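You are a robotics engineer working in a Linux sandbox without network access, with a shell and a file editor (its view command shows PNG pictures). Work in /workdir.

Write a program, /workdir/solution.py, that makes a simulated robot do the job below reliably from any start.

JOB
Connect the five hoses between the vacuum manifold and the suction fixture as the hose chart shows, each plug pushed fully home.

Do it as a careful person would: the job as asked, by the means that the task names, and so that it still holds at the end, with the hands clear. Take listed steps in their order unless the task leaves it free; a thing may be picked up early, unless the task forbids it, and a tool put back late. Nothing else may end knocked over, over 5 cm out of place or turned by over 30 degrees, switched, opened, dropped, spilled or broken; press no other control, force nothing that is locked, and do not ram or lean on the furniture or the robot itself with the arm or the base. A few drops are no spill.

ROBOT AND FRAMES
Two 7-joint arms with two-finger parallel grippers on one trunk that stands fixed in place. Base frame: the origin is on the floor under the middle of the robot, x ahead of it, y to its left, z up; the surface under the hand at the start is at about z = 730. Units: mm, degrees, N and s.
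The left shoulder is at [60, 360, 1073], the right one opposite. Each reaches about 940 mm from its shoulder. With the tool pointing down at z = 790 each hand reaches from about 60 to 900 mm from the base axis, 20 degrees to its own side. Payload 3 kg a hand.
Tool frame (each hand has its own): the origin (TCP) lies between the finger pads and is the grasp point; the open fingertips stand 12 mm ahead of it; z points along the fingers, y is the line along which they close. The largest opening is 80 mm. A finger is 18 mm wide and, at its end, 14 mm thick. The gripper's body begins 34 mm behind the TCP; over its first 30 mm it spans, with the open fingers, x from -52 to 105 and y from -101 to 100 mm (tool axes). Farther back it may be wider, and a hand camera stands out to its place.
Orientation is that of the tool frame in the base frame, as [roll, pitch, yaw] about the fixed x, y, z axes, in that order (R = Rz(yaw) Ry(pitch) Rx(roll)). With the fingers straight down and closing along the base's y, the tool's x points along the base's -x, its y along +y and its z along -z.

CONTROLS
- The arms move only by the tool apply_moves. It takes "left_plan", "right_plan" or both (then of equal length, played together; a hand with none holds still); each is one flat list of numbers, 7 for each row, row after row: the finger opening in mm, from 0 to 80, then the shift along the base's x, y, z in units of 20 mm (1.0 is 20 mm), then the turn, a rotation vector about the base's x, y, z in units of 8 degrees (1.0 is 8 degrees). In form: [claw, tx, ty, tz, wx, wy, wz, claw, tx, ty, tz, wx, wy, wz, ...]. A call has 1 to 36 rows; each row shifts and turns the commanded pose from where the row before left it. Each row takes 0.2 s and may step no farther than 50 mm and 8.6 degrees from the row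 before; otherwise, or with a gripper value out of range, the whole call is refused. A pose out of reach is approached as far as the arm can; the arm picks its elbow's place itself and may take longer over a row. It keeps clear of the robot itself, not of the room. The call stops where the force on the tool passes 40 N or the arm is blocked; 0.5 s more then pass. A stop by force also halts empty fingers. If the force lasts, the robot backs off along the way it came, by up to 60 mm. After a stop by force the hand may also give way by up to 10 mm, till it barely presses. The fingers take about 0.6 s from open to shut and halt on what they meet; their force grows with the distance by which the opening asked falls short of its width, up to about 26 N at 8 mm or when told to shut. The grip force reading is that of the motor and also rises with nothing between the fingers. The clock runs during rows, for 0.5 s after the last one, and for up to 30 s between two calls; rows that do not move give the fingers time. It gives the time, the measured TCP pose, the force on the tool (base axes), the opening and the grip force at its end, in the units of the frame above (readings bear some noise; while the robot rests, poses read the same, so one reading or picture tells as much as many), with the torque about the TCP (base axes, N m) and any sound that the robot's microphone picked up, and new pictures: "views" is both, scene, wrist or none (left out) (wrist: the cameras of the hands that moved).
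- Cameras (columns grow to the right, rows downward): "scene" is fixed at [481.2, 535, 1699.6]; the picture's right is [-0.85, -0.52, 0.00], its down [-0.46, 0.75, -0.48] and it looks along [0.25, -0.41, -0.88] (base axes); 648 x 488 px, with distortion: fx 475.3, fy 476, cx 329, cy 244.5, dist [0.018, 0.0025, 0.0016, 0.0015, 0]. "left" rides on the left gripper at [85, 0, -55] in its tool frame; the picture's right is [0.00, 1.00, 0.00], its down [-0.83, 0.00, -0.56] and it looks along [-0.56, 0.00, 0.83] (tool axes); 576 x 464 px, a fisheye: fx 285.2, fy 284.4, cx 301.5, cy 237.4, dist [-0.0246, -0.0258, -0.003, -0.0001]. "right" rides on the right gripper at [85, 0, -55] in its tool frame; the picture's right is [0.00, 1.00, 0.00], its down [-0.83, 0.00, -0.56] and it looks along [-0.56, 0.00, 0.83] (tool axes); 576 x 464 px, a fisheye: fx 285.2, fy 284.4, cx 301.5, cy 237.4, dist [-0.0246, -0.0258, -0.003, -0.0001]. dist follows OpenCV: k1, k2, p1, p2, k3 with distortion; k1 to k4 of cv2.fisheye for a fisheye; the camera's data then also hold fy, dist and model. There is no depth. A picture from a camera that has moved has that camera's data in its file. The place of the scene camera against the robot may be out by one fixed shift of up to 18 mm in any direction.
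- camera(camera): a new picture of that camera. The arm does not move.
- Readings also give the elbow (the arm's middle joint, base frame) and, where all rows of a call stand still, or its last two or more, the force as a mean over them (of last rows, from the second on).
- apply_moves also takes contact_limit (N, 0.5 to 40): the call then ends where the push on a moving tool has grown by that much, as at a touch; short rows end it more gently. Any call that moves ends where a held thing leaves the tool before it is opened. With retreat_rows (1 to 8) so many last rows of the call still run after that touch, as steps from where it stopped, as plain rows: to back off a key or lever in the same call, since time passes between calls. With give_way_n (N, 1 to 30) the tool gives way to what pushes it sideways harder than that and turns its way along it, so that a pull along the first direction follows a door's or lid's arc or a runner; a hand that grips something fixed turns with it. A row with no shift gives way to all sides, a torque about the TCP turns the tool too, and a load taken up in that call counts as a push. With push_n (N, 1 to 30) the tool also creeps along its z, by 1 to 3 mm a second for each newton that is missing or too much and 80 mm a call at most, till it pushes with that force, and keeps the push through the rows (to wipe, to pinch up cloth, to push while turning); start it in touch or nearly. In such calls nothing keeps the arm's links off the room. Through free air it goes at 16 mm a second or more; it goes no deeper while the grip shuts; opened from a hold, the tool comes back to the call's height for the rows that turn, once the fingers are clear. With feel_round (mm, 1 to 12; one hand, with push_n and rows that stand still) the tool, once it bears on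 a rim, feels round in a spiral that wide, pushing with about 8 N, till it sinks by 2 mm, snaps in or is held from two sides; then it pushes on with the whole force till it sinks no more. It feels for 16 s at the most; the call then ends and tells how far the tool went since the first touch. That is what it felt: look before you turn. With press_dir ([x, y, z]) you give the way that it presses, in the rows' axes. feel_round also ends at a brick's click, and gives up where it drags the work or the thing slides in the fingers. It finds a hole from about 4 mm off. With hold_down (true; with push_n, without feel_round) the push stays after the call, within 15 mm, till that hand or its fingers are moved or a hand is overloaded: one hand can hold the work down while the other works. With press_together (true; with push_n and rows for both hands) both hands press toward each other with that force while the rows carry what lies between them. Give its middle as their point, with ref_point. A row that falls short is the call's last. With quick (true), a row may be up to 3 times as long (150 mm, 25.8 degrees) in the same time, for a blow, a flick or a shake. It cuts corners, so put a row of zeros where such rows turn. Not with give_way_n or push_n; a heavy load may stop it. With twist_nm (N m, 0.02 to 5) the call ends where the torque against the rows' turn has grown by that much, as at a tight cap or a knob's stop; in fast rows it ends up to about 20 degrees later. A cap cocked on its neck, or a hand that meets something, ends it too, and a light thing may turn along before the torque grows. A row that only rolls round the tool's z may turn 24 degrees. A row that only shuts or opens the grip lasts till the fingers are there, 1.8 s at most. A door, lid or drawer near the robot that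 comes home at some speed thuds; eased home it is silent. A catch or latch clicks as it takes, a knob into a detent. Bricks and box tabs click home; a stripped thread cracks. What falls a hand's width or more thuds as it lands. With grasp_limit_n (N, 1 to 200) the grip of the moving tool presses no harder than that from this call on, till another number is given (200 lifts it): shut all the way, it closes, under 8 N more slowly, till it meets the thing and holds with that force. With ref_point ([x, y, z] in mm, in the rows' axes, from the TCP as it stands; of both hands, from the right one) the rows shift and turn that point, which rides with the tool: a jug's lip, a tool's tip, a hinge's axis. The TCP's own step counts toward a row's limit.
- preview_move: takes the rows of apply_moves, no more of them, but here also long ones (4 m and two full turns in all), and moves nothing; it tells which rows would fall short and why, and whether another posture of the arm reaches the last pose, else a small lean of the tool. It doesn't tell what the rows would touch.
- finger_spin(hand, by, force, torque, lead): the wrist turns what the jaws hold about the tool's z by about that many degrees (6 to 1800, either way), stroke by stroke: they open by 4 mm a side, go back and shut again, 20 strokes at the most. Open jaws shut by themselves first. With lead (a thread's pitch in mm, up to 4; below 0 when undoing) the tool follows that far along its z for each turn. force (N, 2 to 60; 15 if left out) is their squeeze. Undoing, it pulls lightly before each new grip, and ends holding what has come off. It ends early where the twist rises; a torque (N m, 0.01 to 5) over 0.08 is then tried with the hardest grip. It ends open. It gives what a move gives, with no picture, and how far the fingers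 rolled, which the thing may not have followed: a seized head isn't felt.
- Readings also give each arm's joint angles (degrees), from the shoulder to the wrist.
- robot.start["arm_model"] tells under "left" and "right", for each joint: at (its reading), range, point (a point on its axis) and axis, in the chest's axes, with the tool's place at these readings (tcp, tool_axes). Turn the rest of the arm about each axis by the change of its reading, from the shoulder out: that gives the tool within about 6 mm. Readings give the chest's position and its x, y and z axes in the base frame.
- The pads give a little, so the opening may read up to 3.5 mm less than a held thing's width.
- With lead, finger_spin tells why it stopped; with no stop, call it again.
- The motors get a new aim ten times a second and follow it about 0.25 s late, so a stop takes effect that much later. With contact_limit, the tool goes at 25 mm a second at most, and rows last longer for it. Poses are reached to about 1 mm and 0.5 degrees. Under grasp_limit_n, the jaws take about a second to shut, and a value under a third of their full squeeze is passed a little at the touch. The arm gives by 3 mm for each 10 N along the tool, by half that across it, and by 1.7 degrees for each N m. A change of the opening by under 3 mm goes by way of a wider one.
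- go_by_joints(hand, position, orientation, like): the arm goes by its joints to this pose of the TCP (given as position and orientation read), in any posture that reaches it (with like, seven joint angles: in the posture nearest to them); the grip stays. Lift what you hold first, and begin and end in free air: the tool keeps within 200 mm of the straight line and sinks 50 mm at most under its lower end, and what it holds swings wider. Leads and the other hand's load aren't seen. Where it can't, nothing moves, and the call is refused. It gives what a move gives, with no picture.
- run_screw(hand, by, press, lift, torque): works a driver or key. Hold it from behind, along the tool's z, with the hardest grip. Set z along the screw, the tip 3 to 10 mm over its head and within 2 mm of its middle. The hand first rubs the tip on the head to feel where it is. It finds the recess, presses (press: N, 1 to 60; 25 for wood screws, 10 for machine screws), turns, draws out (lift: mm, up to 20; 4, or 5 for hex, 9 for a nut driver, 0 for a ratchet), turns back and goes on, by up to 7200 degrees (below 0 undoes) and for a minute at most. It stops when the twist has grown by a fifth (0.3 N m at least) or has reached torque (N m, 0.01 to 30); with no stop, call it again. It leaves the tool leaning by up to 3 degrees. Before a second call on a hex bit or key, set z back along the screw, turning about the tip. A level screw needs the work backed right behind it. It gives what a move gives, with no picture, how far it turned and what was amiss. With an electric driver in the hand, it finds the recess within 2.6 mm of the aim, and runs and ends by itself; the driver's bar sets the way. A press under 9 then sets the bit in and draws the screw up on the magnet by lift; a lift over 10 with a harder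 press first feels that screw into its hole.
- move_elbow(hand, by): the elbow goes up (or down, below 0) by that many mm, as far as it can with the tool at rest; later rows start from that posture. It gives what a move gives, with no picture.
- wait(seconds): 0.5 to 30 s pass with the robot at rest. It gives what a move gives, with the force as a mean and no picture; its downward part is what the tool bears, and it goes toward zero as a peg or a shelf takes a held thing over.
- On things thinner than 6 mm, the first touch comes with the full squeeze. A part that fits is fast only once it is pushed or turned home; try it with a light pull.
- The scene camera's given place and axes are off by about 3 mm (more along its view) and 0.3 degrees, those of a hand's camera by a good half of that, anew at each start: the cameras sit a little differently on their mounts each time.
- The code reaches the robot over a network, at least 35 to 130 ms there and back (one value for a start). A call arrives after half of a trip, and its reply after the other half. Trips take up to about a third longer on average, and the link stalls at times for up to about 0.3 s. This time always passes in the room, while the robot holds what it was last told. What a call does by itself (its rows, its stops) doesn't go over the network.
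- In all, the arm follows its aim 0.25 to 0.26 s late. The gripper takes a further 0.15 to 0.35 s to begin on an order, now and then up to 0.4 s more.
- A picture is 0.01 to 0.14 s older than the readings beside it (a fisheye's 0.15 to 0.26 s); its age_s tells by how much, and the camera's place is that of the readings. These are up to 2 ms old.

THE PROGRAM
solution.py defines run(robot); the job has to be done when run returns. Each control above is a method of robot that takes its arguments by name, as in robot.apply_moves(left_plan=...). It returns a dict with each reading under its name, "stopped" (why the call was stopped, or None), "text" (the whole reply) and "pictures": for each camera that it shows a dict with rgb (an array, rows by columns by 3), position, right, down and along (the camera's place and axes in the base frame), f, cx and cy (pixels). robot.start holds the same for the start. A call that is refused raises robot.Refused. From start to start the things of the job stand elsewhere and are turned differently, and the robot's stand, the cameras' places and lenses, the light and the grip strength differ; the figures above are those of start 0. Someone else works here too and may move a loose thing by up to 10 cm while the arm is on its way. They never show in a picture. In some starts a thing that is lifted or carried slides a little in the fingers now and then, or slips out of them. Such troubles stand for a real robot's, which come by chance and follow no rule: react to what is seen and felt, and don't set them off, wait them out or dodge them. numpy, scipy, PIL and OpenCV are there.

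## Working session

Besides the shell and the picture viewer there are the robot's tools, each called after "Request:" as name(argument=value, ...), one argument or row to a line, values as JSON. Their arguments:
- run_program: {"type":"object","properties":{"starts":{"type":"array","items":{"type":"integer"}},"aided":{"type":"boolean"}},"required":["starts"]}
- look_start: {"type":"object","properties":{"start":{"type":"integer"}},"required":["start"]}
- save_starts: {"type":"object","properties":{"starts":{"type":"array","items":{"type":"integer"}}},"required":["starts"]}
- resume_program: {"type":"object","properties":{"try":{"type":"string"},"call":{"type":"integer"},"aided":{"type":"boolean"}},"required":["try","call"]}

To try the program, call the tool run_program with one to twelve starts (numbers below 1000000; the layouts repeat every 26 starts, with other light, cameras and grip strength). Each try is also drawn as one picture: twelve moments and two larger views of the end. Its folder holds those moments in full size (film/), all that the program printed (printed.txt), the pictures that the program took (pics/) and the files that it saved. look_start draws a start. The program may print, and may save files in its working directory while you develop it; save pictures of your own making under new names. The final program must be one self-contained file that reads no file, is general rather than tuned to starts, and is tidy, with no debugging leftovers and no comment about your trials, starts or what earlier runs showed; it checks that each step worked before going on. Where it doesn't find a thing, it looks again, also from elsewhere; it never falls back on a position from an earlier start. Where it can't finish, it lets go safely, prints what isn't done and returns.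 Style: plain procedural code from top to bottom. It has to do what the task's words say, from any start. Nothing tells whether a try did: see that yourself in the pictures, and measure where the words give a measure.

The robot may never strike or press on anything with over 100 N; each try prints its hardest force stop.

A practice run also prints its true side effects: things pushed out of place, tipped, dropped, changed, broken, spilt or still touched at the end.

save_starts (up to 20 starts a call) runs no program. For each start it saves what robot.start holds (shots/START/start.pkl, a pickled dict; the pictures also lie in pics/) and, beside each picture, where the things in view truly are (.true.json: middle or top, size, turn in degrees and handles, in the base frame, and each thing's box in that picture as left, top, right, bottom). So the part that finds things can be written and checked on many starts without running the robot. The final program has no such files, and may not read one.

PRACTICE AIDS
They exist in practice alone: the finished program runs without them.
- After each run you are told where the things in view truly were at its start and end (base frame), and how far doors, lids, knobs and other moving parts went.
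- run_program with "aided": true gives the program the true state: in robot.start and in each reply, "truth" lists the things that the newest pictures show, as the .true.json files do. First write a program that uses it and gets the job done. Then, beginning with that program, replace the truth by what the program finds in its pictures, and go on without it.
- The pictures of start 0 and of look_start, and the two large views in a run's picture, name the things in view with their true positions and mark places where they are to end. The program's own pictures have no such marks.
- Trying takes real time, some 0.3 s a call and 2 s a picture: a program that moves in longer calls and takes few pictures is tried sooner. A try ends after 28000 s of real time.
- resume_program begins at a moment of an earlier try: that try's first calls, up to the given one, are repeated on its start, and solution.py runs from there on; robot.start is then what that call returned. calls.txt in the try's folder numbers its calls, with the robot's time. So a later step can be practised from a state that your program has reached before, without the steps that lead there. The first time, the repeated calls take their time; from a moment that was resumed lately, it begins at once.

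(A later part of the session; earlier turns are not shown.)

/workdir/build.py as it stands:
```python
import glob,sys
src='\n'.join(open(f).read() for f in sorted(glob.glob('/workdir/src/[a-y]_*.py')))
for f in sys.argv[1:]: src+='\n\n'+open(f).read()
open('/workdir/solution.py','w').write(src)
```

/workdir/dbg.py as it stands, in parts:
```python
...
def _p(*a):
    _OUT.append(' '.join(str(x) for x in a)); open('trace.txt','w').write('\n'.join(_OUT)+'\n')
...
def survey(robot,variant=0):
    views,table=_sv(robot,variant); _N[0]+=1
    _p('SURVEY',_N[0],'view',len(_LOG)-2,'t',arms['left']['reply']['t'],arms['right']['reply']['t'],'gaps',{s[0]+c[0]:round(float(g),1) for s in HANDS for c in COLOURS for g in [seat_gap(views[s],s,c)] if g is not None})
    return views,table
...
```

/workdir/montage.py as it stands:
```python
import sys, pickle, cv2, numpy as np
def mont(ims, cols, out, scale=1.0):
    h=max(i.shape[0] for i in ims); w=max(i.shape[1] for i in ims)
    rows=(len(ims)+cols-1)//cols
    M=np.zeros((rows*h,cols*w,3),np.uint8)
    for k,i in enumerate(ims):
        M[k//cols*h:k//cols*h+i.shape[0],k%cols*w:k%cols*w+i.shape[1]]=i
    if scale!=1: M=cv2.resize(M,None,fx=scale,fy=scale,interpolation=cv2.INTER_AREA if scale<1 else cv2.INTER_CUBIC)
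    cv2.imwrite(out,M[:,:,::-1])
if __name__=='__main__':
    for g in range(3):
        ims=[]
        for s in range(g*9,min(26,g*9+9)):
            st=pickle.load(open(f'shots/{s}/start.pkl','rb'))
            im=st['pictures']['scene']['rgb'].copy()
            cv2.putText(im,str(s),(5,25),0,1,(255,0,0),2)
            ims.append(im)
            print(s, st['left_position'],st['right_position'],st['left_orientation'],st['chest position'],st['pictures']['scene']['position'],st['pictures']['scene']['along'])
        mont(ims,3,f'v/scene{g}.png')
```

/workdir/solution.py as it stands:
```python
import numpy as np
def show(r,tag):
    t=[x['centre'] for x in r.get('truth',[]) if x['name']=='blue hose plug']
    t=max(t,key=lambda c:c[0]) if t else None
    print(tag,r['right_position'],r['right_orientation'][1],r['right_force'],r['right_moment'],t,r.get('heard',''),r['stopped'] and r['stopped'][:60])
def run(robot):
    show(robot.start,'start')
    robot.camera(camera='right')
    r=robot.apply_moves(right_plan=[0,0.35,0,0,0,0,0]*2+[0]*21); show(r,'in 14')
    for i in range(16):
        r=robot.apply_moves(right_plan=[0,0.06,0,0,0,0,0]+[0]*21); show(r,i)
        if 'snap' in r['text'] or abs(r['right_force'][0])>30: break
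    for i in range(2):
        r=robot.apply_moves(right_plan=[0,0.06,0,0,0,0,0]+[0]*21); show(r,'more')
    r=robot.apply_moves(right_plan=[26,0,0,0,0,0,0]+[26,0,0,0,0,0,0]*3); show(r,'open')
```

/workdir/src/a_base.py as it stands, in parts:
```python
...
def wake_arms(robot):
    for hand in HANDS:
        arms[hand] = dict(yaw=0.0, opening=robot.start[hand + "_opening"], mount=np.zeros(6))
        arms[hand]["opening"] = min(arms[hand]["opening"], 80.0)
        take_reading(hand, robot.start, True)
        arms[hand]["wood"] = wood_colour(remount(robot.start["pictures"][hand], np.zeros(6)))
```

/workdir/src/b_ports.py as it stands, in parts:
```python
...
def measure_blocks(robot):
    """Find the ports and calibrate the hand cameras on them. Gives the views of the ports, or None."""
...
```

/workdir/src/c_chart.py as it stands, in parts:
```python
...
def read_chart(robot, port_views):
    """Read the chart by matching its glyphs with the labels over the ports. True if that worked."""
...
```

```bash
cd /workdir && cat src/f_plan.py src/g_act.py src/h_main.py dbg.py dev.py
```

```text
# ---------------------------------------------------------------- choosing grips

def crowded(table, place, yaw, along, inner, outer):
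    """Whether anything lies to the left or right of a place, between these distances."""
    across = np.arange(inner, outer + 0.1, 1.5)
    points = strip(place, yaw, np.arange(along[0], along[1] + 0.1, 2.0), np.r_[across, -across])
    return (lookup(table, "anything", points) > 0.45).sum((-1, -2)) > 2


def plug_grip(table, plug, hand, seated):
    """The grip with which this hand can take the plug to a port, or None."""
    place = at_height(plug["place"] - GRIP_BEHIND * heading(plug["yaw"]), tip_height(GRIP_TILT))
    yaw = within_reach(hand, place, plug["yaw"], GRIP_TILT)
    if (yaw is None or clearance(place, yaw, GRIP_TILT, GRIP_OPENING, seated) < 4.0
            or crowded(table, plug["place"], yaw, (-14, 12), 13.0, GRIP_OPENING / 2 + 15.5)
            or crowded(table, plug["place"], yaw, (12, TIP_END), 10.0, 13.0) and crowded(table, plug["place"], yaw, (18, TIP_END), 8.0, 11.0)):
        return None
    return dict(hand=hand, place=place, yaw=yaw, tilt=GRIP_TILT, opening=GRIP_OPENING, width=2 * SLEEVE_RADIUS, plug=plug)


def upright_grips(place, yaw, opening, seated):
    """The hands and yaws with which upright fingers can straddle a line, the roomiest first."""
    grips = []
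    for turned in (yaw, yaw + 180.0):
        room = clearance(place, turned, 0.0, opening, seated)
        for hand in HANDS:
            reached = within_reach(hand, place, turned, 0.0)
            if room > 4.0 and reached is not None:
                cost = 0.2 * abs(reached) - SIDE[hand] * np.clip(place[1], -100, 100) - min(room, 15.0)
                grips.append((cost, dict(hand=hand, place=place, yaw=reached, tilt=0.0, opening=opening)))
    return [grip for _, grip in sorted(grips, key=lambda pair: pair[0])]


def sleeve_grips(table, plug, seated):
    """Grips on the top of a sleeve, with the fingertips just above the hoses that lie beside it."""
    beside = strip(plug["place"], plug["yaw"], np.arange(-12, 13, 3), np.r_[-28:-12:2, 14:29:2])
    over = strip(plug["place"], plug["yaw"], np.arange(-10, 11, 2), np.arange(-4, 5, 2))
    thick = ndimage.uniform_filter(table["anything"], 13)
    if lookup(table, plug["colour"], over).mean() < 0.8 or lookup(dict(table, thick=thick), "thick", beside).max() > 0.85:
        return []
    height = 7.0 * crowded(table, plug["place"], plug["yaw"], (-12, 12), 13.0, 29.0)
    grips = (upright_grips(at_height(plug["place"], tip_height(0) + height), plug["yaw"], 26.0, seated)
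             or upright_grips(at_height(plug["place"], tip_height(0) + 7.0), plug["yaw"], 26.0, seated))
    return [dict(grip, width=2 * SLEEVE_RADIUS, plug=plug, length=0.0) for grip in grips]


def hose_grips(table, end, seated):
    """Grips on the hose at the nearest place to its end where there is room for the hand."""
    path = end["path"]
    ports = [port_of(side, colour) for side, colour in seated if colour == end["colour"]]
    for i in range(2, len(path) - 2):
        yaw = yaw_of(path[i - 2] - path[i + 2])
        place = at_height(path[i - 1:i + 2].mean(0), tip_height(0))
        if (lookup(table, end["colour"], strip(place, yaw, [-8, 0, 8], [0])).min() < 0.5
                or any(np.linalg.norm(place - port) < 170 for port in ports)
                or crowded(table, place, yaw, (-12, 12), 9.0, 26.0)):
            continue
        for askew in (0.0, 15.0, -15.0):
            grips = upright_grips(place, yaw + askew, 22.0, seated)
            if grips:
                return [dict(grip, width=2 * HOSE_RADIUS, plug=None, colour=end["colour"], length=10.0 * i - BARB_END) for grip in grips]
    return []


def carrying_hand(side, colour):
    """The hand that takes a plug to this port: that of its side, unless the port is too far for it."""
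    place = port_of(side, colour) - (SLEEVE_HALF + GRIP_BEHIND) * heading(bench[side]["yaw"])
    if within_reach(side, place, bench[side]["yaw"], GRIP_TILT) is None:
        return HANDS[1 - HANDS.index(side)]
    return side


def hemmed_in(end):
    """Whether the blocks leave the hand no room at this end of a hose."""
    if end["plug"] is None:
        return on_bench(end["place"])[0] < 110.0
    return clearance(at_height(end["place"], tip_height(0)), end["plug"]["yaw"], 0.0, 26.0) < 4.0


def swung_aside(table, end, grip, seated):
    """Where to set the hand down so that the plug lies free, by swinging the hose's end about its middle."""
    plug, path = end["plug"], end["path"]
    pivot = path[min(len(path) - 1, 22)]
    others = dict(table, anything=np.max([table[colour] for colour in COLOURS if colour != end["colour"]] + [1 - table["seen"]], 0))
    others["anything"][ndimage.binary_dilation(table[end["colour"]] > 0.4, iterations=3)] = 0
    cv2.circle(others["anything"], tuple(int(v) for v in (plug["place"] + 20 * heading(plug["yaw"]) - table["corner"])[1::-1]), 14, 0, -1)
    ports = [port_of(side, colour) for side, colour in seated if colour == end["colour"]]
    hand = carrying_hand(end["side"], end["colour"])
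    options = []
    for swing in np.arange(-75.0, 75.1, 3.0):
        for pull in (0.0, 25.0, 50.0, 80.0, 120.0, 160.0):
            bearing, radius = yaw_of(plug["place"] - pivot) + swing, np.linalg.norm(plug["place"] - pivot)
            place = pivot + (radius * (1 - 0.12 * np.radians(swing) ** 2) + pull) * heading(bearing)
            yaw = plug["yaw"] + 1.3 * swing
            distance = np.linalg.norm(place - plug["place"])
            if distance > 20 and all(np.linalg.norm(place - port) < 430 for port in ports):
                margin = sum(not crowded(others, place, yaw, (-20 - m / 2, 30 + m / 2), 0.0, 28.0 + m) for m in (0, 6, 12, 20))
                options.append((distance - 45.0 * margin + 300.0 * (margin == 0), place, yaw))
    for _, place, yaw in sorted(options, key=lambda option: option[0]):
        distance, sideways, _ = on_bench(place)
        turn = yaw - plug["yaw"]
        goal = at_height(place + Rotation.from_euler("z", turn, degrees=True).apply(grip["place"] - plug["place"]), 0.0)
        goal[2] = grip["place"][2]
        reached = within_reach(grip["hand"], goal, grip["yaw"] + turn, 0.0)
        if (distance > (170.0 if abs(sideways) < 310 else 120.0) and distance < 430.0
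                and reached is not None and abs(reached - grip["yaw"] - turn) < 1.0
                and all(within_reach(hand, place, yaw + error, GRIP_TILT) is not None for error in (-15.0, 15.0))
                and clearance(goal, reached, 0.0, 30.0, seated) > 8.0):
            return goal, reached
    return None


def drawn_out(end, grip):
    """Where to set the hand down so that the hose's end comes away from the blocks."""
    unseen = max(0.0, HOSE_LENGTH - 10.0 * len(end["path"])) if end["plug"] is None else 0.0
    way = max(190.0 - on_bench(end["place"])[0] + unseen, 60.0) + LAG * grip["length"]
    for distance in np.arange(min(on_bench(grip["place"])[0] + way, 420.0), on_bench(grip["place"])[0] + 40.0, -20.0):
        goal = at_height(bench_point(distance, on_bench(grip["place"])[1], 0.0), tip_height(0))
        if within_reach(grip["hand"], goal, grip["yaw"], 0.0) is not None:
            return goal, grip["yaw"]
    return None


def plan_shift(table, end, seated):
    """A grip and a goal for it that bring this end of a hose to a better place, or None."""
    for grips in (sleeve_grips(table, end["plug"], seated) if end["plug"] else [], hose_grips(table, end, seated)):
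        for grip in grips:
            near = end["plug"] is not None and grip["length"] < 130.0
            goal = near and swung_aside(table, end, grip, seated) or drawn_out(end, grip)
            if goal:
                return grip, goal
    return None

# ---------------------------------------------------------------- handling

def close_look(robot, grip):
    """Bring the open hand over the grip's place and make a plan of the table round it."""
    hand = grip["hand"]
    if not travel(robot, hand, at_height(grip["place"], 95.0), grip["yaw"], grip["tilt"], opening=grip["opening"], settle=3):
        return None
    return table_map([look(robot, hand)], grip["place"][:2] - 110.0, (220, 220))


def same_plug(table, plug):
    """The plug on a newer plan, if it still lies about where it did."""
    for found in find_plugs(table, plug["colour"]):
        if np.linalg.norm(found["place"] - plug["place"]) < 20 and abs(wrap(found["yaw"] - plug["yaw"])) < 25:
            return found
    return None


def let_go(robot, hand, opening=28.0):
    """Open the fingers and rise straight up."""
    set_opening(robot, hand, opening)
    shift(robot, hand, max(bench["table"] + 150.0 - arms[hand]["aim"][2], 0.0) * UP)


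def take(robot, grip):
    """Lower the fingers round the thing and shut them. True if they hold something of its width."""
    hand, place, pose = grip["hand"], grip["place"], (grip["yaw"], grip["tilt"])
    arm = arms[hand]
    move(robot, hand, [(place + 22.0 * UP, *pose)], step=25.0, settle=2)
    error = np.clip(arm["aim"] - arm["at"], -2.0, 2.0)
    on_table = place[2] < bench["table"] + tip_height(grip["tilt"]) + 1.0
    move(robot, hand, [(place + error - 4.0 * on_table * UP, *pose)], step=5.0, contact_limit=4.0)
    if arm["at"][2] < place[2] + 2.5 and -3.5 < set_opening(robot, hand, 0.0) - grip["width"] < 1.5:
        return True
    let_go(robot, hand, grip["opening"])
    return False


def carry(robot, hand, goal, yaw, height):
    """Lift the held thing and take it over the goal, turning only at a distance from the blocks."""
    arm = arms[hand]

    def away(place):
        distance, sideways, _ = on_bench(place)
        return bench_point(max(distance, 130.0), sideways, height)

    path = [(at_height(arm["aim"], height), arm["yaw"], arm["tilt"]), (away(arm["aim"]), arm["yaw"], arm["tilt"]),
            (away(goal), yaw, arm["tilt"]), (at_height(goal, height), yaw, arm["tilt"])]
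    return move(robot, hand, path, step=25.0)


def set_down(robot, hand, level):
    """Lower the hand to that level, or till it touches, and let go."""
    arm = arms[hand]
    shift(robot, hand, min(level + 22.0 - arm["aim"][2], 0.0) * UP, step=20.0)
    shift(robot, hand, (level + 1.0 - arm["aim"][2]) * UP, step=5.0, contact_limit=4.0)
    let_go(robot, hand)


def shift_hose(robot, grip, goal, yaw):
    """Take a hose by the grip and lay it down at the goal. True if that worked."""
    hand = grip["hand"]
    make_room(robot, hand, [grip["place"], goal])
    table = close_look(robot, grip)
    if table is None:
        return False
    if grip["plug"]:
        plug = same_plug(table, grip["plug"])
        if plug is None:
            return False
        aside = plug["place"] - grip["plug"]["place"]
    else:
        across = np.arange(-12.0, 12.1, 1.0)
        ridge = lookup(table, grip["colour"], strip(grip["place"], grip["yaw"], np.arange(-6, 7, 2), across)).mean(0)
        if ridge.max() < 0.5:
            return False
        aside = heading(grip["yaw"] + 90.0) * (ridge @ across) / ridge.sum()
    grip = dict(grip, place=grip["place"] + aside)
    if clearance(grip["place"], grip["yaw"], 0.0, grip["opening"]) < 2.0 or not take(robot, grip):
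        return False
    carried = carry(robot, hand, goal, yaw, 65.0 + LIFT * min(grip["length"], 250.0))
    set_down(robot, hand, grip["place"][2])
    return carried


def push_home(robot, hand, side, colour, tip):
    """Push the held plug, whose tip is at that point of the tool frame, into its port. True if it went home."""
    arm, yaw = arms[hand], bench[side]["yaw"]
    ahead = heading(yaw)
    touch = port_of(side, colour) - tool_axes(yaw, GRIP_TILT) @ tip
    for radius in (4.0, 7.0):
        if not move(robot, hand, [(touch - 12.0 * ahead, yaw, GRIP_TILT)], step=15.0, settle=3):
            return False
        error = np.clip(arm["aim"] - arm["at"], -2.5, 2.5)
        move(robot, hand, [(touch - 4.0 * ahead + error, yaw, GRIP_TILT)], step=8.0, settle=1)
        reply = robot.apply_moves(**{hand + "_plan": [0.0] * 35}, push_n=15.0, feel_round=radius, press_dir=[float(v) for v in ahead])
        take_reading(hand, reply, True)
        depth = (arm["at"] - touch) @ ahead
        if "snap" in str(reply.get("heard", "")) and depth > TIP_END - SLEEVE_HALF - 4.0:
            return True
        shift(robot, hand, -(depth + 12.0) * ahead, step=8.0)
    return False


def connect(robot, grip, side, seated):
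    """Take a plug from the table and seat it in its port. True if it went home."""
    hand, colour = grip["hand"], grip["plug"]["colour"]
    arm, port = arms[hand], port_of(side, colour)
    make_room(robot, hand, [grip["place"], port])
    table = close_look(robot, grip)
    plug = table and same_plug(table, grip["plug"])
    grip = plug and plug_grip(table, plug, hand, seated)
    if not grip or not take(robot, grip):
        return False
    tip = arm["at_axes"].T @ (plug["place"] + TIP_END * heading(plug["yaw"]) - arm["at"]) * [1.0, 0.0, 1.0]
    before = port - (TIP_END + GRIP_BEHIND + 12.0) * heading(bench[side]["yaw"])
    if carry(robot, hand, before, bench[side]["yaw"], 75.0) and push_home(robot, hand, side, colour, tip):
        let_go(robot, hand, 26.0)
        return True
    if arm["reply"][hand + "_opening"] > HOSE_RADIUS:
        carry(robot, hand, grip["place"], grip["yaw"], 75.0)
        set_down(robot, hand, grip["place"][2])
    else:
        let_go(robot, hand)
    return False

# ---------------------------------------------------------------- the job

def work_on_next_end(robot, table, seated, tries, last):
    """Connect or shift the most urgent loose end. Gives its (side, colour), or None if none can be gripped."""
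    ends = [end for colour in COLOURS for end in loose_ends(table, colour, seated)]
    for end in ends:
        key = end["key"] = (end["side"], end["colour"])
        end["grip"] = end["plug"] and plug_grip(table, end["plug"], carrying_hand(*key), seated)
        distance = on_bench(end["place"])[0]
        if hemmed_in(end) and not end["grip"]:
            end["cost"] = -600.0 - distance + 120.0 * max(tries.get(key, 0) - 2, 0) ** 2
        elif end["grip"]:
            end["cost"] = distance - 250.0 * (key == last) + 60.0 * tries.get(key, 0)
        else:
            end["cost"] = distance + (70.0 if end["plug"] else 400.0) + 90.0 * tries.get(key, 0)
    for end in sorted(ends, key=lambda end: end["cost"]):
        if end["grip"]:
            if connect(robot, end["grip"], end["side"], seated):
                seated.add(end["key"])
        else:
            plan = plan_shift(table, end, seated)
            if plan is None:
                continue
            shift_hose(robot, plan[0], *plan[1])
        tries[end["key"]] = tries.get(end["key"], 0) + 1
        return end["key"]
    return None


def run(robot):
    wake_arms(robot)
    port_views = measure_blocks(robot)
    if port_views is None or not read_chart(robot, port_views):
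        print("Not done: no hose is connected, since the ports or the chart could not be read.")
        return
    wanted = {(side, colour) for side in HANDS for colour in COLOURS}
    seated, tries, last, variant = set(), {}, None, 0
    for _ in range(MAX_STEPS):
        views, table = survey(robot, variant)
        if seated == wanted:
            break
        last = work_on_next_end(robot, table, seated, tries, last)
        if last is None:
            variant += 1
            if variant > 4:
                break
    for side, colour in sorted(wanted - seated):
        print(f"Not done: the {colour} hose is not connected to the {'manifold' if side == 'left' else 'fixture'}.")
import pickle as _pk, time as _tm
MAX_STEPS=24
LAG=0.3
LIFT=0.3
_LOG=[]; _N=[0]; _OUT=[]
def _p(*a):
    _OUT.append(' '.join(str(x) for x in a)); open('trace.txt','w').write('\n'.join(_OUT)+'\n')
def _r(v): return np.round(np.asarray(v,float),1).tolist()
def _b(p): return _r(on_bench(p))
_look=look
def look(robot,hand):
    v=_look(robot,hand); _LOG.append((hand,{k:x for k,x in v.items() if k!='tints'},arms[hand]['at'],arms[hand]['at_axes'])); return v
_tr=take_reading
def take_reading(hand,reply,resume):
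    _tr(hand,reply,resume)
    if resume and reply.get('t'): _p('   .',hand,'t',reply['t'],_b(arms[hand]['at']) if 'origin' in bench else '',reply['stopped'] and reply['stopped'][:150],'|',{k:str(v)[:150] for k,v in reply.items() if 'heard' in k or 'went' in k or 'short' in k},'F',reply[hand+'_force'],'o',reply[hand+'_opening'])
_sv=survey
def survey(robot,variant=0):
    views,table=_sv(robot,variant); _N[0]+=1
    _p('SURVEY',_N[0],'view',len(_LOG)-2,'t',arms['left']['reply']['t'],arms['right']['reply']['t'],'gaps',{s[0]+c[0]:round(float(g),1) for s in HANDS for c in COLOURS for g in [seat_gap(views[s],s,c)] if g is not None})
    return views,table
_cn=connect
def connect(robot,grip,side,seated):
    _p(' connect',grip['plug']['colour'],side,grip['hand'],_b(grip['place']),_r(grip['yaw']),'view',len(_LOG)); r=_cn(robot,grip,side,seated); _p(' ->',r); return r
_sh=shift_hose
def shift_hose(robot,grip,goal,yaw):
    _p(' shift',grip.get('colour') or grip['plug']['colour'],grip['hand'],'len',grip['length'],_b(grip['place']),_r(grip['yaw']),'to',_b(goal),_r(yaw),'view',len(_LOG)); r=_sh(robot,grip,goal,yaw); _p(' ->',r); return r
_tk=take
def take(robot,grip):
    r=_tk(robot,grip); a=arms[grip['hand']]; _p('   take',r,'err',_r(a['at']-grip['place']),'o',a['reply'][grip['hand']+'_opening'],a['reply'][grip['hand']+'_grasp_force']); return r
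_so=set_opening
def set_opening(robot,hand,o):
    r=_so(robot,hand,o)
    if o==0: _p('   shut',r)
    return r
_run=run
def run(robot):
    try: _run(robot)
    finally:
        _pk.dump((_LOG,bench,{h:(arms[h]['mount'],arms[h]['wood']) for h in HANDS}),open('log.pkl','wb'))
import glob,pickle,json,sys
for f in sorted(glob.glob('/workdir/src/[a-y]_*.py')): exec(compile(open(f).read(),f,'exec'))
from montage import mont
def load_log(d):
    LOG,b,a=pickle.load(open(f'{d}/log.pkl','rb'))
    bench.clear(); bench.update(b)
    for h in HANDS: arms[h]=dict(mount=a[h][0],wood=a[h][1])
    out=[]
    for h,v,p,R in LOG:
        v=remount(v,arms[h]['mount']); v['tints']=tints(v['rgb'],arms[h]['wood']); v['hand']=h; v['at']=p; v['at_axes']=R; out.append(v)
    return out
PAL={'red':(255,40,40),'yellow':(255,230,0),'green':(0,200,60),'blue':(60,110,255),'white':(255,255,255),'brass':(170,90,0)}
def draw_table(T,plugs=(),traces=()):
    im=np.zeros(T['seen'].shape+(3,),np.float32)+T['seen'][...,None]*50
    for c,p in PAL.items(): im=im*(1-T[c][...,None])+T[c][...,None]*np.array(p)
    im=im.astype(np.uint8).copy()
    px=lambda p:(int(round(p[1]-T['corner'][1])),int(round(p[0]-T['corner'][0])))
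    for p in plugs:
        c=strip(p['place'],p['yaw'],[-16,16],[-11,11])
        cv2.polylines(im,[np.array([px(c[0,0]),px(c[1,0]),px(p['place']+40*heading(p['yaw'])),px(c[1,1]),px(c[0,1])])],True,(255,0,255),1)
    for t in traces:
        for q in t: cv2.circle(im,px(q),1,(0,0,0),-1)
    return im[::-1,::-1].copy()
def truth_of(s):
    return json.load(open(glob.glob(f'shots/{s%26}/pics/*scene.true.json')[0] if glob.glob(f'shots/{s%26}/pics/*scene.true.json') else glob.glob(f'shots/{s%26}/*scene.true.json')[0]))
```

```bash
cd /workdir && cat src/b_ports.py src/c_chart.py sv.py montage.py; ls runs | tail -20; ls shots/0 shots/0/pics; cat runs/008_start0/trace.txt | head -80
```

```text
# ---------------------------------------------------------------- the port blocks

def port_places(block):
    """The five ports of a block, from left to right."""
    return block["middle"] + np.arange(2, -3, -1)[:, None] * PORT_PITCH * heading(block["yaw"] + 90.0)


def ring_candidates(view):
    """Places at port height where the view shows a brass ring on a grey face."""
    shade = view["tints"]
    labels, _ = ndimage.label(shade[..., 0] - shade[..., 1] > -0.1)
    found = []
    for number, box in enumerate(ndimage.find_objects(labels), 1):
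        rows, columns = np.nonzero(labels[box] == number)
        if not 20 <= len(rows) <= 3000:
            continue
        pixels = np.c_[columns + box[1].start, rows + box[0].start]
        ray = rays(view, pixels.mean(0))
        if ray[2] > -0.1 or ray[0] < 0.1:
            continue
        middle = view["eye"] + ray * (TABLE_GUESS + PORT_HEIGHT - view["eye"][2]) / ray[2]
        fan = rays(view, pixels)
        on_face = view["eye"] + fan * ((middle[0] - view["eye"][0]) / np.maximum(fan[:, 0], 0.01))[:, None]
        spread = np.sqrt(np.abs(np.linalg.eigvalsh(np.cov(on_face[:, 1:].T))))
        if spread[0] > 0.36 * RING_RADIUS and spread[1] < 0.75 * RING_RADIUS:
            found.append(middle)
    return found


def rows_of_five(rings):
    """Blocks, from left to right, that explain five evenly spaced rings each."""
    rings = np.array(rings).reshape(-1, 3)
    rows = []
    for a in rings:
        for b in rings:
            if abs(np.linalg.norm(a - b) - 4 * PORT_PITCH) < 12 and a[1] - b[1] > 3 * PORT_PITCH:
                block = dict(middle=(a + b) / 2, yaw=float(yaw_of(a - b)) - 90.0)
                miss = np.linalg.norm(port_places(block)[:, None] - rings, axis=2).min(1)
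                if miss.max() < 9:
                    rows.append((miss.sum(), block))
    blocks = []
    for _, block in sorted(rows, key=lambda row: row[0]):
        if all(np.linalg.norm(block["middle"] - other["middle"]) > 2 * BLOCK_HALF for other in blocks):
            blocks.append(block)
    return sorted(blocks[:2], key=lambda block: -block["middle"][1])


def ring_pixel(view, place, yaw):
    """Pixel of the centre of the port ring near a place, or None if it is not seen whole."""
    across, scale, reach = heading(yaw - 90.0), 0.25, 10.0
    steps = np.arange(-14.0 - reach, 14.0 + reach + 0.1, scale)
    pixels = project(view, plane_grid(place, across, -UP, steps, steps))
    inner = pixels[40:-40, 40:-40]
    if not in_clear_view(view, inner).all() or np.ptp(inner[len(inner) // 2], axis=0).max() < 16:
        return None
    patch = np.log(sample(view["rgb"], pixels).astype(np.float32) + 8)
    radius = np.hypot(*np.meshgrid(steps[40:-40], steps[40:-40])).astype(np.float32)
    hole, disc = (1 / (1 + np.exp((edge - radius) / 0.7)) for edge in (4.5, RING_RADIUS))
    match = (cv2.matchTemplate(patch[..., 0], hole, cv2.TM_CCOEFF_NORMED)
             + cv2.matchTemplate(patch[..., 2], disc, cv2.TM_CCOEFF_NORMED)) / 2
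    row, column = np.unravel_index(match.argmax(), match.shape)
    if match[row, column] < 0.65 or not (0 < row < len(match) - 1 and 0 < column < len(match) - 1):
        return None
    offset = []
    for (before, peak, after), index in ((match[row, column - 1:column + 2], column), (match[row - 1:row + 2, column], row)):
        offset.append((index + 0.5 * (before - after) / (before - 2 * peak + after)) * scale - reach)
    return project(view, place + offset[0] * across - offset[1] * UP)


def fit_blocks(blocks, views):
    """Fit the blocks and both camera mounts to the rings in (hand, view) pairs; gives the pixel error."""
    def unpack(x):
        return ([dict(middle=np.array([x[3 * i], x[3 * i + 1], x[6]]), yaw=x[3 * i + 2]) for i in (0, 1)],
                {"left": x[7:13], "right": x[13:19]})

    def errors(x):
        fitted, mounts = unpack(x)
        places = np.vstack([port_places(block) for block in fitted])
        misses = [(project(remount(view, mounts[hand]), places[ports]) - pixels).ravel() / 0.3
                  for hand, view, ports, pixels in seen]
        return np.concatenate(misses + [x[7:] / np.tile([2.0, 2.0, 2.0, 0.25, 0.25, 0.25], 2)])

    x = np.r_[[value for block in blocks for value in (*block["middle"][:2], block["yaw"])],
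              blocks[0]["middle"][2], np.zeros(12)]
    for _ in range(2):
        blocks, mounts = unpack(x)
        seen = []
        for hand, view in views:
            view = remount(view, mounts[hand])
            pixels = [ring_pixel(view, place, block["yaw"]) for block in blocks for place in port_places(block)]
            ports = [i for i, pixel in enumerate(pixels) if pixel is not None]
            if ports:
                seen.append((hand, view, ports, np.array([pixels[i] for i in ports])))
        if any(sum(len(s[2]) for s in seen if s[0] == hand) < 10 for hand in HANDS):
            return None
        fit = least_squares(errors, x, loss="soft_l1", f_scale=2.0)
        x = fit.x
    blocks, mounts = unpack(x)
    for hand, block in zip(HANDS, blocks):
        arms[hand]["mount"] = mounts[hand]
        bench[hand] = block
    bench["table"] = x[6] - PORT_HEIGHT
    bench["origin"] = (blocks[0]["middle"] + blocks[1]["middle"]) / 2 - PORT_HEIGHT * UP
    bench["yaw"] = (blocks[0]["yaw"] + blocks[1]["yaw"]) / 2
    return 0.3 * np.sqrt(np.mean(fit.fun[:-12] ** 2))


def find_blocks(robot):
    """Rough places of both blocks, looking from several poses until they are seen."""
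    rings = []
    for x, y, z in ((520, 200, 270), (440, 260, 300), (580, 150, 230), (480, 330, 330)):
        for hand in HANDS:
            move(robot, hand, [(np.array([x, 50.0 + SIDE[hand] * y, TABLE_GUESS + z]), 0.0, 10.0)], opening=0, settle=2)
            rings += ring_candidates(look(robot, hand))
        blocks = rows_of_five(rings)
        if len(blocks) == 2:
            return blocks
    return None


def measure_blocks(robot):
    """Find the ports and calibrate the hand cameras on them. Gives the views of the ports, or None."""
    blocks = find_blocks(robot)
    if blocks is None:
        return None
    views = []
    for extra in (0.0, 30.0):
        for hand, block in zip(HANDS, blocks):
            other = HANDS[1 - HANDS.index(hand)]
            aside = blocks[HANDS.index(other)]["middle"] + [-150.0, SIDE[other] * 200.0, 280.0]
            move(robot, other, [(aside, 0.0, 0.0)])
            for yaw, tilt, distance, height in ((0, 48, 80, 90), (45, 15, 130, 110), (0, -20, 70, 115), (-45, 15, 130, 110)):
                yaw = block["yaw"] + SIDE[hand] * yaw
                place = block["middle"] - (distance + extra) * heading(yaw) + height * UP
                move(robot, hand, [(place, yaw, tilt)], settle=3)
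                views.append((hand, look(robot, hand)))
        error = fit_blocks(blocks, views)
        if error is not None and error < 0.8:
            return [remount(view, arms[hand]["mount"]) for hand, view in views]
    return None


# ---------------------------------------------------------------- the chart

def glyph(ink, box):
    """The ink in a box, scaled to a fixed height and made ready for correlation."""
    rows, columns = box
    scale = (rows.stop - rows.start) / 32.0
    v, u = np.mgrid[-19.5:20, -13.5:14]
    pixels = np.stack([(columns.start + columns.stop - 1) / 2 + u * scale, (rows.start + rows.stop - 1) / 2 + v * scale], -1)
    shape = cv2.GaussianBlur(sample(ink, pixels), (0, 0), 0.8)
    return unit((shape - shape.mean()).ravel())


def ink_marks(rgb, window):
    """How dark each pixel is against its surroundings, and the boxes of the dark marks."""
    grey = rgb.astype(np.float32).mean(2) + 1
    ink = 1 - grey / cv2.morphologyEx(grey, cv2.MORPH_CLOSE, np.ones((window, window), np.uint8))
    return ink, ndimage.find_objects(ndimage.label(ink > 0.33)[0])


def port_label(block, place, views):
    """The glyph printed above a port, from the view that shows it largest."""
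    points = plane_grid(place, heading(block["yaw"] - 90.0), -UP, np.arange(-14, 14.1, 0.5), np.arange(-38.5, -12.4, 0.5))
    best, largest = None, 0.0
    for view in views:
        pixels = project(view, points)
        size = abs(np.linalg.det([pixels[0, -1] - pixels[0, 0], pixels[-1, 0] - pixels[0, 0]]))
        if size > largest and in_clear_view(view, pixels).all():
            ink, boxes = ink_marks(sample(view["rgb"], pixels), 25)
            boxes = [box for box in boxes if 30 < box[0].stop - box[0].start < 50]
            if len(boxes) == 1:
                best, largest = glyph(ink, boxes[0]), size
    return best


def chart_rows(view):
    """For each hose colour the two glyphs at the ends of its bar on the chart, or None."""
    wall = bench["origin"] + 300.0 * heading(bench["yaw"])
    points = plane_grid(wall, heading(bench["yaw"] - 90.0), -UP, np.arange(-550, 350, 0.8), np.arange(-600, -40, 0.8))
    pixels = project(view, points)
    clear = in_clear_view(view, pixels)
    shares = colour_shares(sample(view["tints"], pixels))
    bars = {}
    for colour in COLOURS[:4]:
        boxes = ndimage.find_objects(ndimage.label((shares[colour] > 0.6) & clear)[0])
        boxes = [box for box in boxes if box[1].stop - box[1].start > max(100, 4 * (box[0].stop - box[0].start))]
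        if len(boxes) != 1:
            return None
        bars[colour] = [(boxes[0][0].start + boxes[0][0].stop) / 2, boxes[0][0].stop - boxes[0][0].start,
                        boxes[0][1].start, boxes[0][1].stop]
    _, height, left, right = np.median(list(bars.values()), 0)
    ink, boxes = ink_marks(sample(view["rgb"], pixels), 31)
    boxes = [box for box in boxes if 0.8 < (box[0].stop - box[0].start) / height < 1.4
             and box[1].stop - box[1].start < height and clear[box].all()]
    reach = 0.35 * (right - left)
    columns = ([box for box in boxes if left - reach < box[1].stop < left],
               [box for box in boxes if right < box[1].start < right + reach])
    if any(len(column) != len(COLOURS) for column in columns):
        return None
    rows = {}
    for first, second in zip(*columns):
        level = (first[0].start + first[0].stop) / 2
        named = [colour for colour, bar in bars.items() if abs(bar[0] - level) < height / 2]
        rows[named[0] if named else "white"] = (glyph(ink, first), glyph(ink, second))
    return rows if len(rows) == len(COLOURS) else None


def match_chart(rows, labels):
    """For each hand and colour the port whose label the chart names, or None if that is in doubt."""
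    best, best_score = None, 0.6
    for columns in ((0, 1), (1, 0)):
        chart, score = {}, 1.0
        for hand, column in zip(HANDS, columns):
            likeness = np.array([[rows[colour][column] @ label for label in labels[hand]] for colour in COLOURS])
            colours, ports = linear_sum_assignment(-likeness)
            chart[hand] = {COLOURS[c]: int(p) for c, p in zip(colours, ports)}
            score = min(score, likeness[colours, ports].min())
        if score > best_score:
            best, best_score = chart, score
    return best


def read_chart(robot, port_views):
    """Read the chart by matching its glyphs with the labels over the ports. True if that worked."""
    labels = {hand: [port_label(bench[hand], place, port_views) for place in port_places(bench[hand])] for hand in HANDS}
    if any(label is None for hand in HANDS for label in labels[hand]):
        return False
    move(robot, "right", [survey_pose("right")])
    move(robot, "left", [(bench_point(120, 120, 330), bench["yaw"], 20.0)])
    for distance, sideways, height in ((0, 100, 380), (60, 60, 420), (60, 180, 360), (160, 100, 450)):
        move(robot, "left", [(bench_point(distance, sideways, height), bench["yaw"], 52.0)], settle=2)
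        rows = chart_rows(look(robot, "left"))
        bench["chart"] = rows and match_chart(rows, labels)
        if bench["chart"]:
            return True
    return False

# sv.py run view_indices... : ortho colour pictures of surveys
exec(open('dev.py').read())
import re
d='runs/'+sys.argv[1]
V=load_log(d)
S={int(m[1]):int(m[2]) for m in re.finditer(r'SURVEY (\d+) view (\d+)',open(d+'/trace.txt').read())}
which=[int(a) for a in sys.argv[2].split(',')] if len(sys.argv)>2 and sys.argv[2]!='all' else sorted(S)
sc=float(sys.argv[3]) if len(sys.argv)>3 else 2.6
ims=[]
for n in which:
    pts=plane_grid(bench_point(-60,540,8),heading(-90.),heading(180.),np.arange(0,1080,sc),np.arange(0,590,sc))
    a,b=[sample(v['rgb'],project(v,pts))*(200/arms[v['hand']]['wood'].max()*np.array([1,.87,.7])*arms[v['hand']]['wood'].max()/arms[v['hand']]['wood']/1.1) for v in V[S[n]:S[n]+2]]
    im=np.clip(np.where((on_bench(pts)[1]>0)[...,None],a,b),0,255).astype(np.uint8).copy()
    cv2.putText(im,str(n),(5,im.shape[0]-8),0,0.7,(0,0,0),2)
    ims.append(im)
mont(ims,max(1,int(1700//ims[0].shape[1])),'v/a.png')
import sys, pickle, cv2, numpy as np
def mont(ims, cols, out, scale=1.0):
    h=max(i.shape[0] for i in ims); w=max(i.shape[1] for i in ims)
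    rows=(len(ims)+cols-1)//cols
    M=np.zeros((rows*h,cols*w,3),np.uint8)
    for k,i in enumerate(ims):
        M[k//cols*h:k//cols*h+i.shape[0],k%cols*w:k%cols*w+i.shape[1]]=i
    if scale!=1: M=cv2.resize(M,None,fx=scale,fy=scale,interpolation=cv2.INTER_AREA if scale<1 else cv2.INTER_CUBIC)
    cv2.imwrite(out,M[:,:,::-1])
if __name__=='__main__':
    for g in range(3):
        ims=[]
        for s in range(g*9,min(26,g*9+9)):
            st=pickle.load(open(f'shots/{s}/start.pkl','rb'))
            im=st['pictures']['scene']['rgb'].copy()
            cv2.putText(im,str(s),(5,25),0,1,(255,0,0),2)
            ims.append(im)
            print(s, st['left_position'],st['right_position'],st['left_orientation'],st['chest position'],st['pictures']['scene']['position'],st['pictures']['scene']['along'])
        mont(ims,3,f'v/scene{g}.png')
003_start0
004_start0
005_start0
006_start0
006_start10
006_start13
006_start2
006_start20
006_start21
006_start7
006_start8
007_start7
008_start0
008_start2
008_start21
008_start7
009_start2
shots/0:
pics
start.pkl

shots/0/pics:
000_left.json
000_left.png
000_left.true.json
000_right.json
000_right.png
000_right.true.json
000_scene.json
000_scene.png
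000_scene.true.json
SURVEY 1 view 11 t 43.2 35.3 gaps {'lw': -12.4, 'rw': -11.4}
 shift blue left len 192.0 [68.4, 33.7, 12.0] 70.8 to [248.1, 33.7, 12.0] 70.8 view 13
   . left t 56.3 [69.9, 32.6, 11.7] stopped in row 6 (left hand): the force on the tool changed by as much as was asked; the commanded pose now lies on the row's line, as far along as th | {} F [-0.5, 0.5, 0.2] o 21.8
   shut 5.4
   take True err [-0.6, -0.7, -0.4] o 5.4 25.5
   . left t 64.2 [246.2, 32.9, 18.0] stopped in row 5 (left hand): the force on the tool changed by as much as was asked; the commanded pose now lies on the row's line, as far along as th | {} F [-0.3, 1.0, 3.1] o 5.4
 -> True
SURVEY 2 view 14 t 69.7 71.0 gaps {'rw': -10.4}
 connect yellow left left [85.3, 355.7, 14.2] 85.4 view 16
   . left t 83.5 [86.5, 357.3, 13.8] stopped in row 6 (left hand): the force on the tool changed by as much as was asked; the commanded pose now lies on the row's line, as far along as th | {} F [0.1, 0.8, -1.2] o 24.2
   shut 14.8
   take True err [0.2, 0.4, -0.4] o 14.8 26.0
   . left t 97.5 [16.8, 199.8, 45.9] stopped in row 5 (left hand): it sank and bears again, or is held from two sides; the commanded pose is now the measured one | {'the left tool went since the first touch': '[6.5, 0.0, 0.2]', 'heard': 'snap'} F [-0.7, -0.2, -1.5] o 14.8
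 -> True
SURVEY 3 view 17 t 103.0 71.0 gaps {'ly': -1.8, 'lw': -12.3, 'rw': -10.9}
 connect white right right [78.1, -325.0, 14.2] -85.7 view 19
   . right t 114.9 [78.7, -328.5, 13.9] stopped in row 6 (right hand): the force on the tool changed by as much as was asked; the commanded pose now lies on the row's line, as far along as t | {} F [0.0, -0.5, -0.9] o 23.8
   shut 15.0
   take True err [-0.5, -1.0, -0.3] o 15.0 26.0
   . right t 134.4 [13.7, -245.1, 45.6] stopped in row 5 (right hand): it sank and bears again, or is held from two sides; the commanded pose is now the measured one | {'the right tool went since the first touch': '[6.3, -0.3, 0.0]', 'heard': 'snap'} F [-0.5, -0.1, -0.1] o 15.0
 -> True
SURVEY 4 view 20 t 103.0 139.2 gaps {'ly': -2.8, 'rw': -6.4}
 connect green left left [160.4, 265.7, 14.2] 57.7 view 22
   . left t 151.6 [158.6, 268.7, 13.7] stopped in row 6 (left hand): the force on the tool changed by as much as was asked; the commanded pose now lies on the row's line, as far along as th | {} F [-1.0, 0.1, 1.4] o 23.5
   shut 14.9
   take True err [1.4, -0.2, -0.4] o 14.9 25.8
   . left t 164.9 [14.5, 154.7, 45.9] stopped in row 5 (left hand): it sank and bears again, or is held from two sides; the commanded pose is now the measured one | {'the left tool went since the first touch': '[6.3, 0.1, 0.2]', 'heard': 'snap'} F [0.3, -0.3, -0.8] o 14.9
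 -> True
SURVEY 5 view 23 t 169.9 139.2 gaps {'ly': -2.9, 'lg': -6.4, 'lw': -12.9, 'rw': -5.9}
 shift yellow right len 0.0 [107.9, -186.5, 19.0] -60.4 to [190.0, -186.5, 12.0] -60.4 view 25
   shut 14.7
   take True err [0.4, 0.2, -0.0] o 14.7 26.0
   . right t 187.4 [188.3, -187.5, 18.8] stopped in row 5 (right hand): the force on the tool changed by as much as was asked; the commanded pose now lies on the row's line, as far along as t | {} F [0.9, -0.3, -0.4] o 14.7
 -> True
SURVEY 6 view 26 t 169.9 192.7 gaps {'ly': -3.4, 'lg': -6.9, 'rw': -5.9}
 connect blue left left [157.4, 207.8, 14.2] 60.9 view 28
   . left t 204.6 [156.6, 214.3, 13.7] stopped in row 6 (left hand): the force on the tool changed by as much as was asked; the commanded pose now lies on the row's line, as far along as th | {} F [-0.9, 0.4, -0.4] o 24.1
   shut 14.9
   take True err [0.6, 0.0, -0.6] o 14.9 26.0
   . left t 218.4 [18.3, 109.6, 47.2] stopped in row 5 (left hand): it sank and bears again, or is held from two sides; the commanded pose is now the measured one | {'the left tool went since the first touch': '[8.7, -0.3, 2.5]'} F [-1.1, 0.1, -0.9] o 14.9
   . left t 227.5 [18.1, 109.9, 46.8] stopped in row 5 (left hand): it sank and bears again, or is held from two sides; the commanded pose is now the measured one | {'the left tool went since the first touch': '[8.2, 0.3, 1.2]'} F [-2.4, -0.3, 0.0] o 14.9
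 -> False
SURVEY 7 view 29 t 240.5 192.7 gaps {'ly': -2.8, 'lg': -6.3, 'rw': -5.9}
 connect blue left left [157.5, 209.9, 14.2] 59.9 view 31
   . left t 253.0 [157.1, 213.0, 13.7] stopped in row 6 (left hand): the force on the tool changed by as much as was asked; the commanded pose now lies on the row's line, as far along as th | {} F [-0.6, -0.3, 0.5] o 24.0
   shut 15.1
   take True err [-0.8, -0.5, -0.5] o 15.1 25.6
   . left t 265.8 [15.1, 109.5, 45.8] stopped in row 5 (left hand): it sank and bears again, or is held from two sides; the commanded pose is now the measured one | {'the left tool went since the first touch': '[10.4, 0.1, 0.1]', 'heard': 'snap'} F [-0.7, 1.3, 0.1] o 15.0
 -> True
SURVEY 8 view 32 t 270.6 192.7 gaps {'ly': -2.4, 'lg': -5.9, 'lb': -5.9, 'lw': -12.9, 'rw': -5.9}
 connect red left left [280.0, 383.5, 14.2] 96.3 view 34
   . left t 283.1 [280.8, 386.1, 13.7] stopped in row 5 (left hand): the force on the tool changed by as much as was asked; the commanded pose now lies on the row's line, as far along as th | {} F [-0.3, 0.3, -0.3] o 24.0
   shut 15.0
   take True err [0.9, 0.2, -0.6] o 15.0 25.9
   . left t 299.4 [18.8, 244.7, 43.2] stopped in row 5 (left hand): it sank and bears again, or is held from two sides; the commanded pose is now the measured one | {'the left tool went since the first touch': '[10.7, 0.4, -2.8]'} F [1.6, 0.0, -0.6] o 15.0
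   . left t 312.0 [14.1, 244.7, 44.1] stopped in row 5 (left hand): it sank and bears again, or is held from two sides; the commanded pose is now the measured one | {'the left tool went since the first touch': '[15.4, -0.2, -1.7]', 'heard': 'snap'} F [-3.2, 1.1, 0.1] o 15.0
 -> True
SURVEY 9 view 35 t 316.8 192.7 gaps {'lr': -5.4, 'ly': -3.4, 'lg': -6.9, 'lb': -5.9, 'rw': -5.9}
 connect white left left [246.6, 130.0, 14.2] 81.0 view 37
   . left t 330.2 [247.3, 137.8, 13.6] stopped in row 6 (left hand): the force on the tool changed by as much as was asked; the commanded pose now lies on the row's line, as far along as th | {} F [-0.1, -0.3, 0.6] o 24.0
   shut 14.9
   take True err [0.1, 0.1, -0.6] o 14.9 26.5
   . left t 343.2 [12.5, 64.7, 45.3] stopped in row 5 (left hand): it sank and bears again, or is held from two sides; the commanded pose is now the measured one | {'the left tool went since the first touch': '[10.5, 0.2, 0.4]', 'heard': 'snap'} F [-1.3, -1.5, 0.7] o 14.9
 -> True
SURVEY 10 view 38 t 348.4 192.7 gaps {'lr': -5.8, 'ly': -2.3, 'lg': -5.8, 'lb': -5.3, 'lw': -5.8, 'rw': -5.9}
 connect yellow right right [194.7, -190.8, 14.2] -81.4 view 40
   . right t 363.1 [196.9, -191.5, 13.8] stopped in row 6 (right hand): the force on the tool passed its limit at 40 N (the readings are from after the stop); the commanded pose is now the me | {} F [-0.1, 0.7, 2.0] o 23.5
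   shut 15.0
   take True err [-2.3, 0.6, -0.4] o 15.0 25.9
   . right t 376.1 [18.7, -64.9, 46.1] stopped in row 5 (right hand): it sank and bears again, or is held from two sides; the commanded pose is now the measured one | {'the right tool went since the first touch': '[10.0, -0.2, 0.4]', 'heard': 'snap'} F [-1.8, -0.3, 0.6] o 15.0
 -> True
SURVEY 11 view 41 t 348.4 381.0 gaps {'lr': -5.8, 'ly': -2.3, 'lg': -5.8, 'lb': -5.8, 'lw': -5.8, 'ry': -2.9, 'rw': -5.4}
 connect blue right right [190.5, -281.8, 14.2] -106.7 view 43
   . right t 400.6 [191.1, -286.0, 13.8] stopped in row 5 (right hand): the force on the tool changed by as much as was asked; the commanded pose now lies on the row's line, as far along as t | {} F [-0.7, 0.2, -0.6] o 23.9
   shut 15.1
   take True err [-0.5, -0.3, -0.4] o 15.1 25.9
   . right t 420.1 [18.5, -154.7, 46.8] stopped in row 5 (right hand): it sank and bears again, or is held from two sides; the commanded pose is now the measured one | {'the right tool went since the first touch': '[4.5, 0.5, -0.2]'} F [-0.5, -1.2, -1.1] o 15.0
   . right t 427.5 [19.2, -155.0, 46.8] stopped in row 5 (right hand): it sank and bears again, or is held from two sides; the commanded pose is now the measured one | {'the right tool went since the first touch': '[7.5, -0.2, 0.3]'} F [-0.9, 0.0, -0.6] o 15.0
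 -> False
SURVEY 12 view 44 t 348.4 443.2 gaps {'lr': -5.8, 'ly': -2.3, 'lg': -5.8, 'lb': -5.3, 'lw': -5.8, 'ry': -2.4, 'rw': -5.4}
```

View /workdir/start0/pics/000_scene.png

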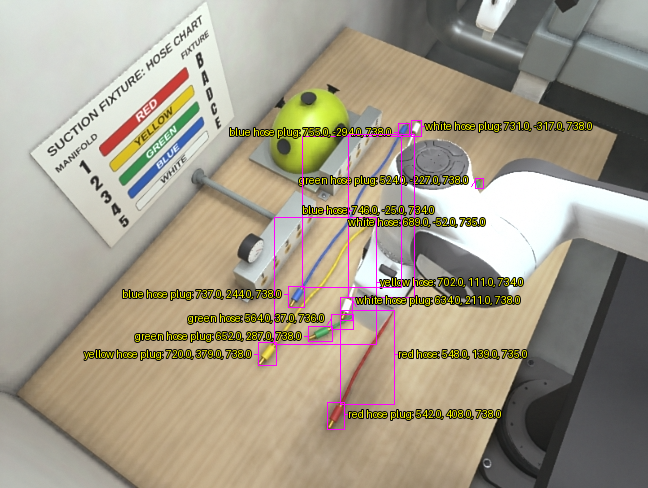

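```bash
cd /workdir && mkdir -p old && cp -r src old/src_v1 && cp dbg.py old/dbg_v1.py && cat > x_survey.py <<'E'
def _run(robot):
    wake_arms(robot)
    pv=measure_blocks(robot)
    ok=pv is not None and read_chart(robot,pv)
    _p('chart',ok,bench.get('chart'))
    survey(robot,0); survey(robot,1)
E
python3 build.py dbg.py x_survey.py; python3 -c "import ast;ast.parse(open('solution.py').read())"
```

```text
(no output)
```

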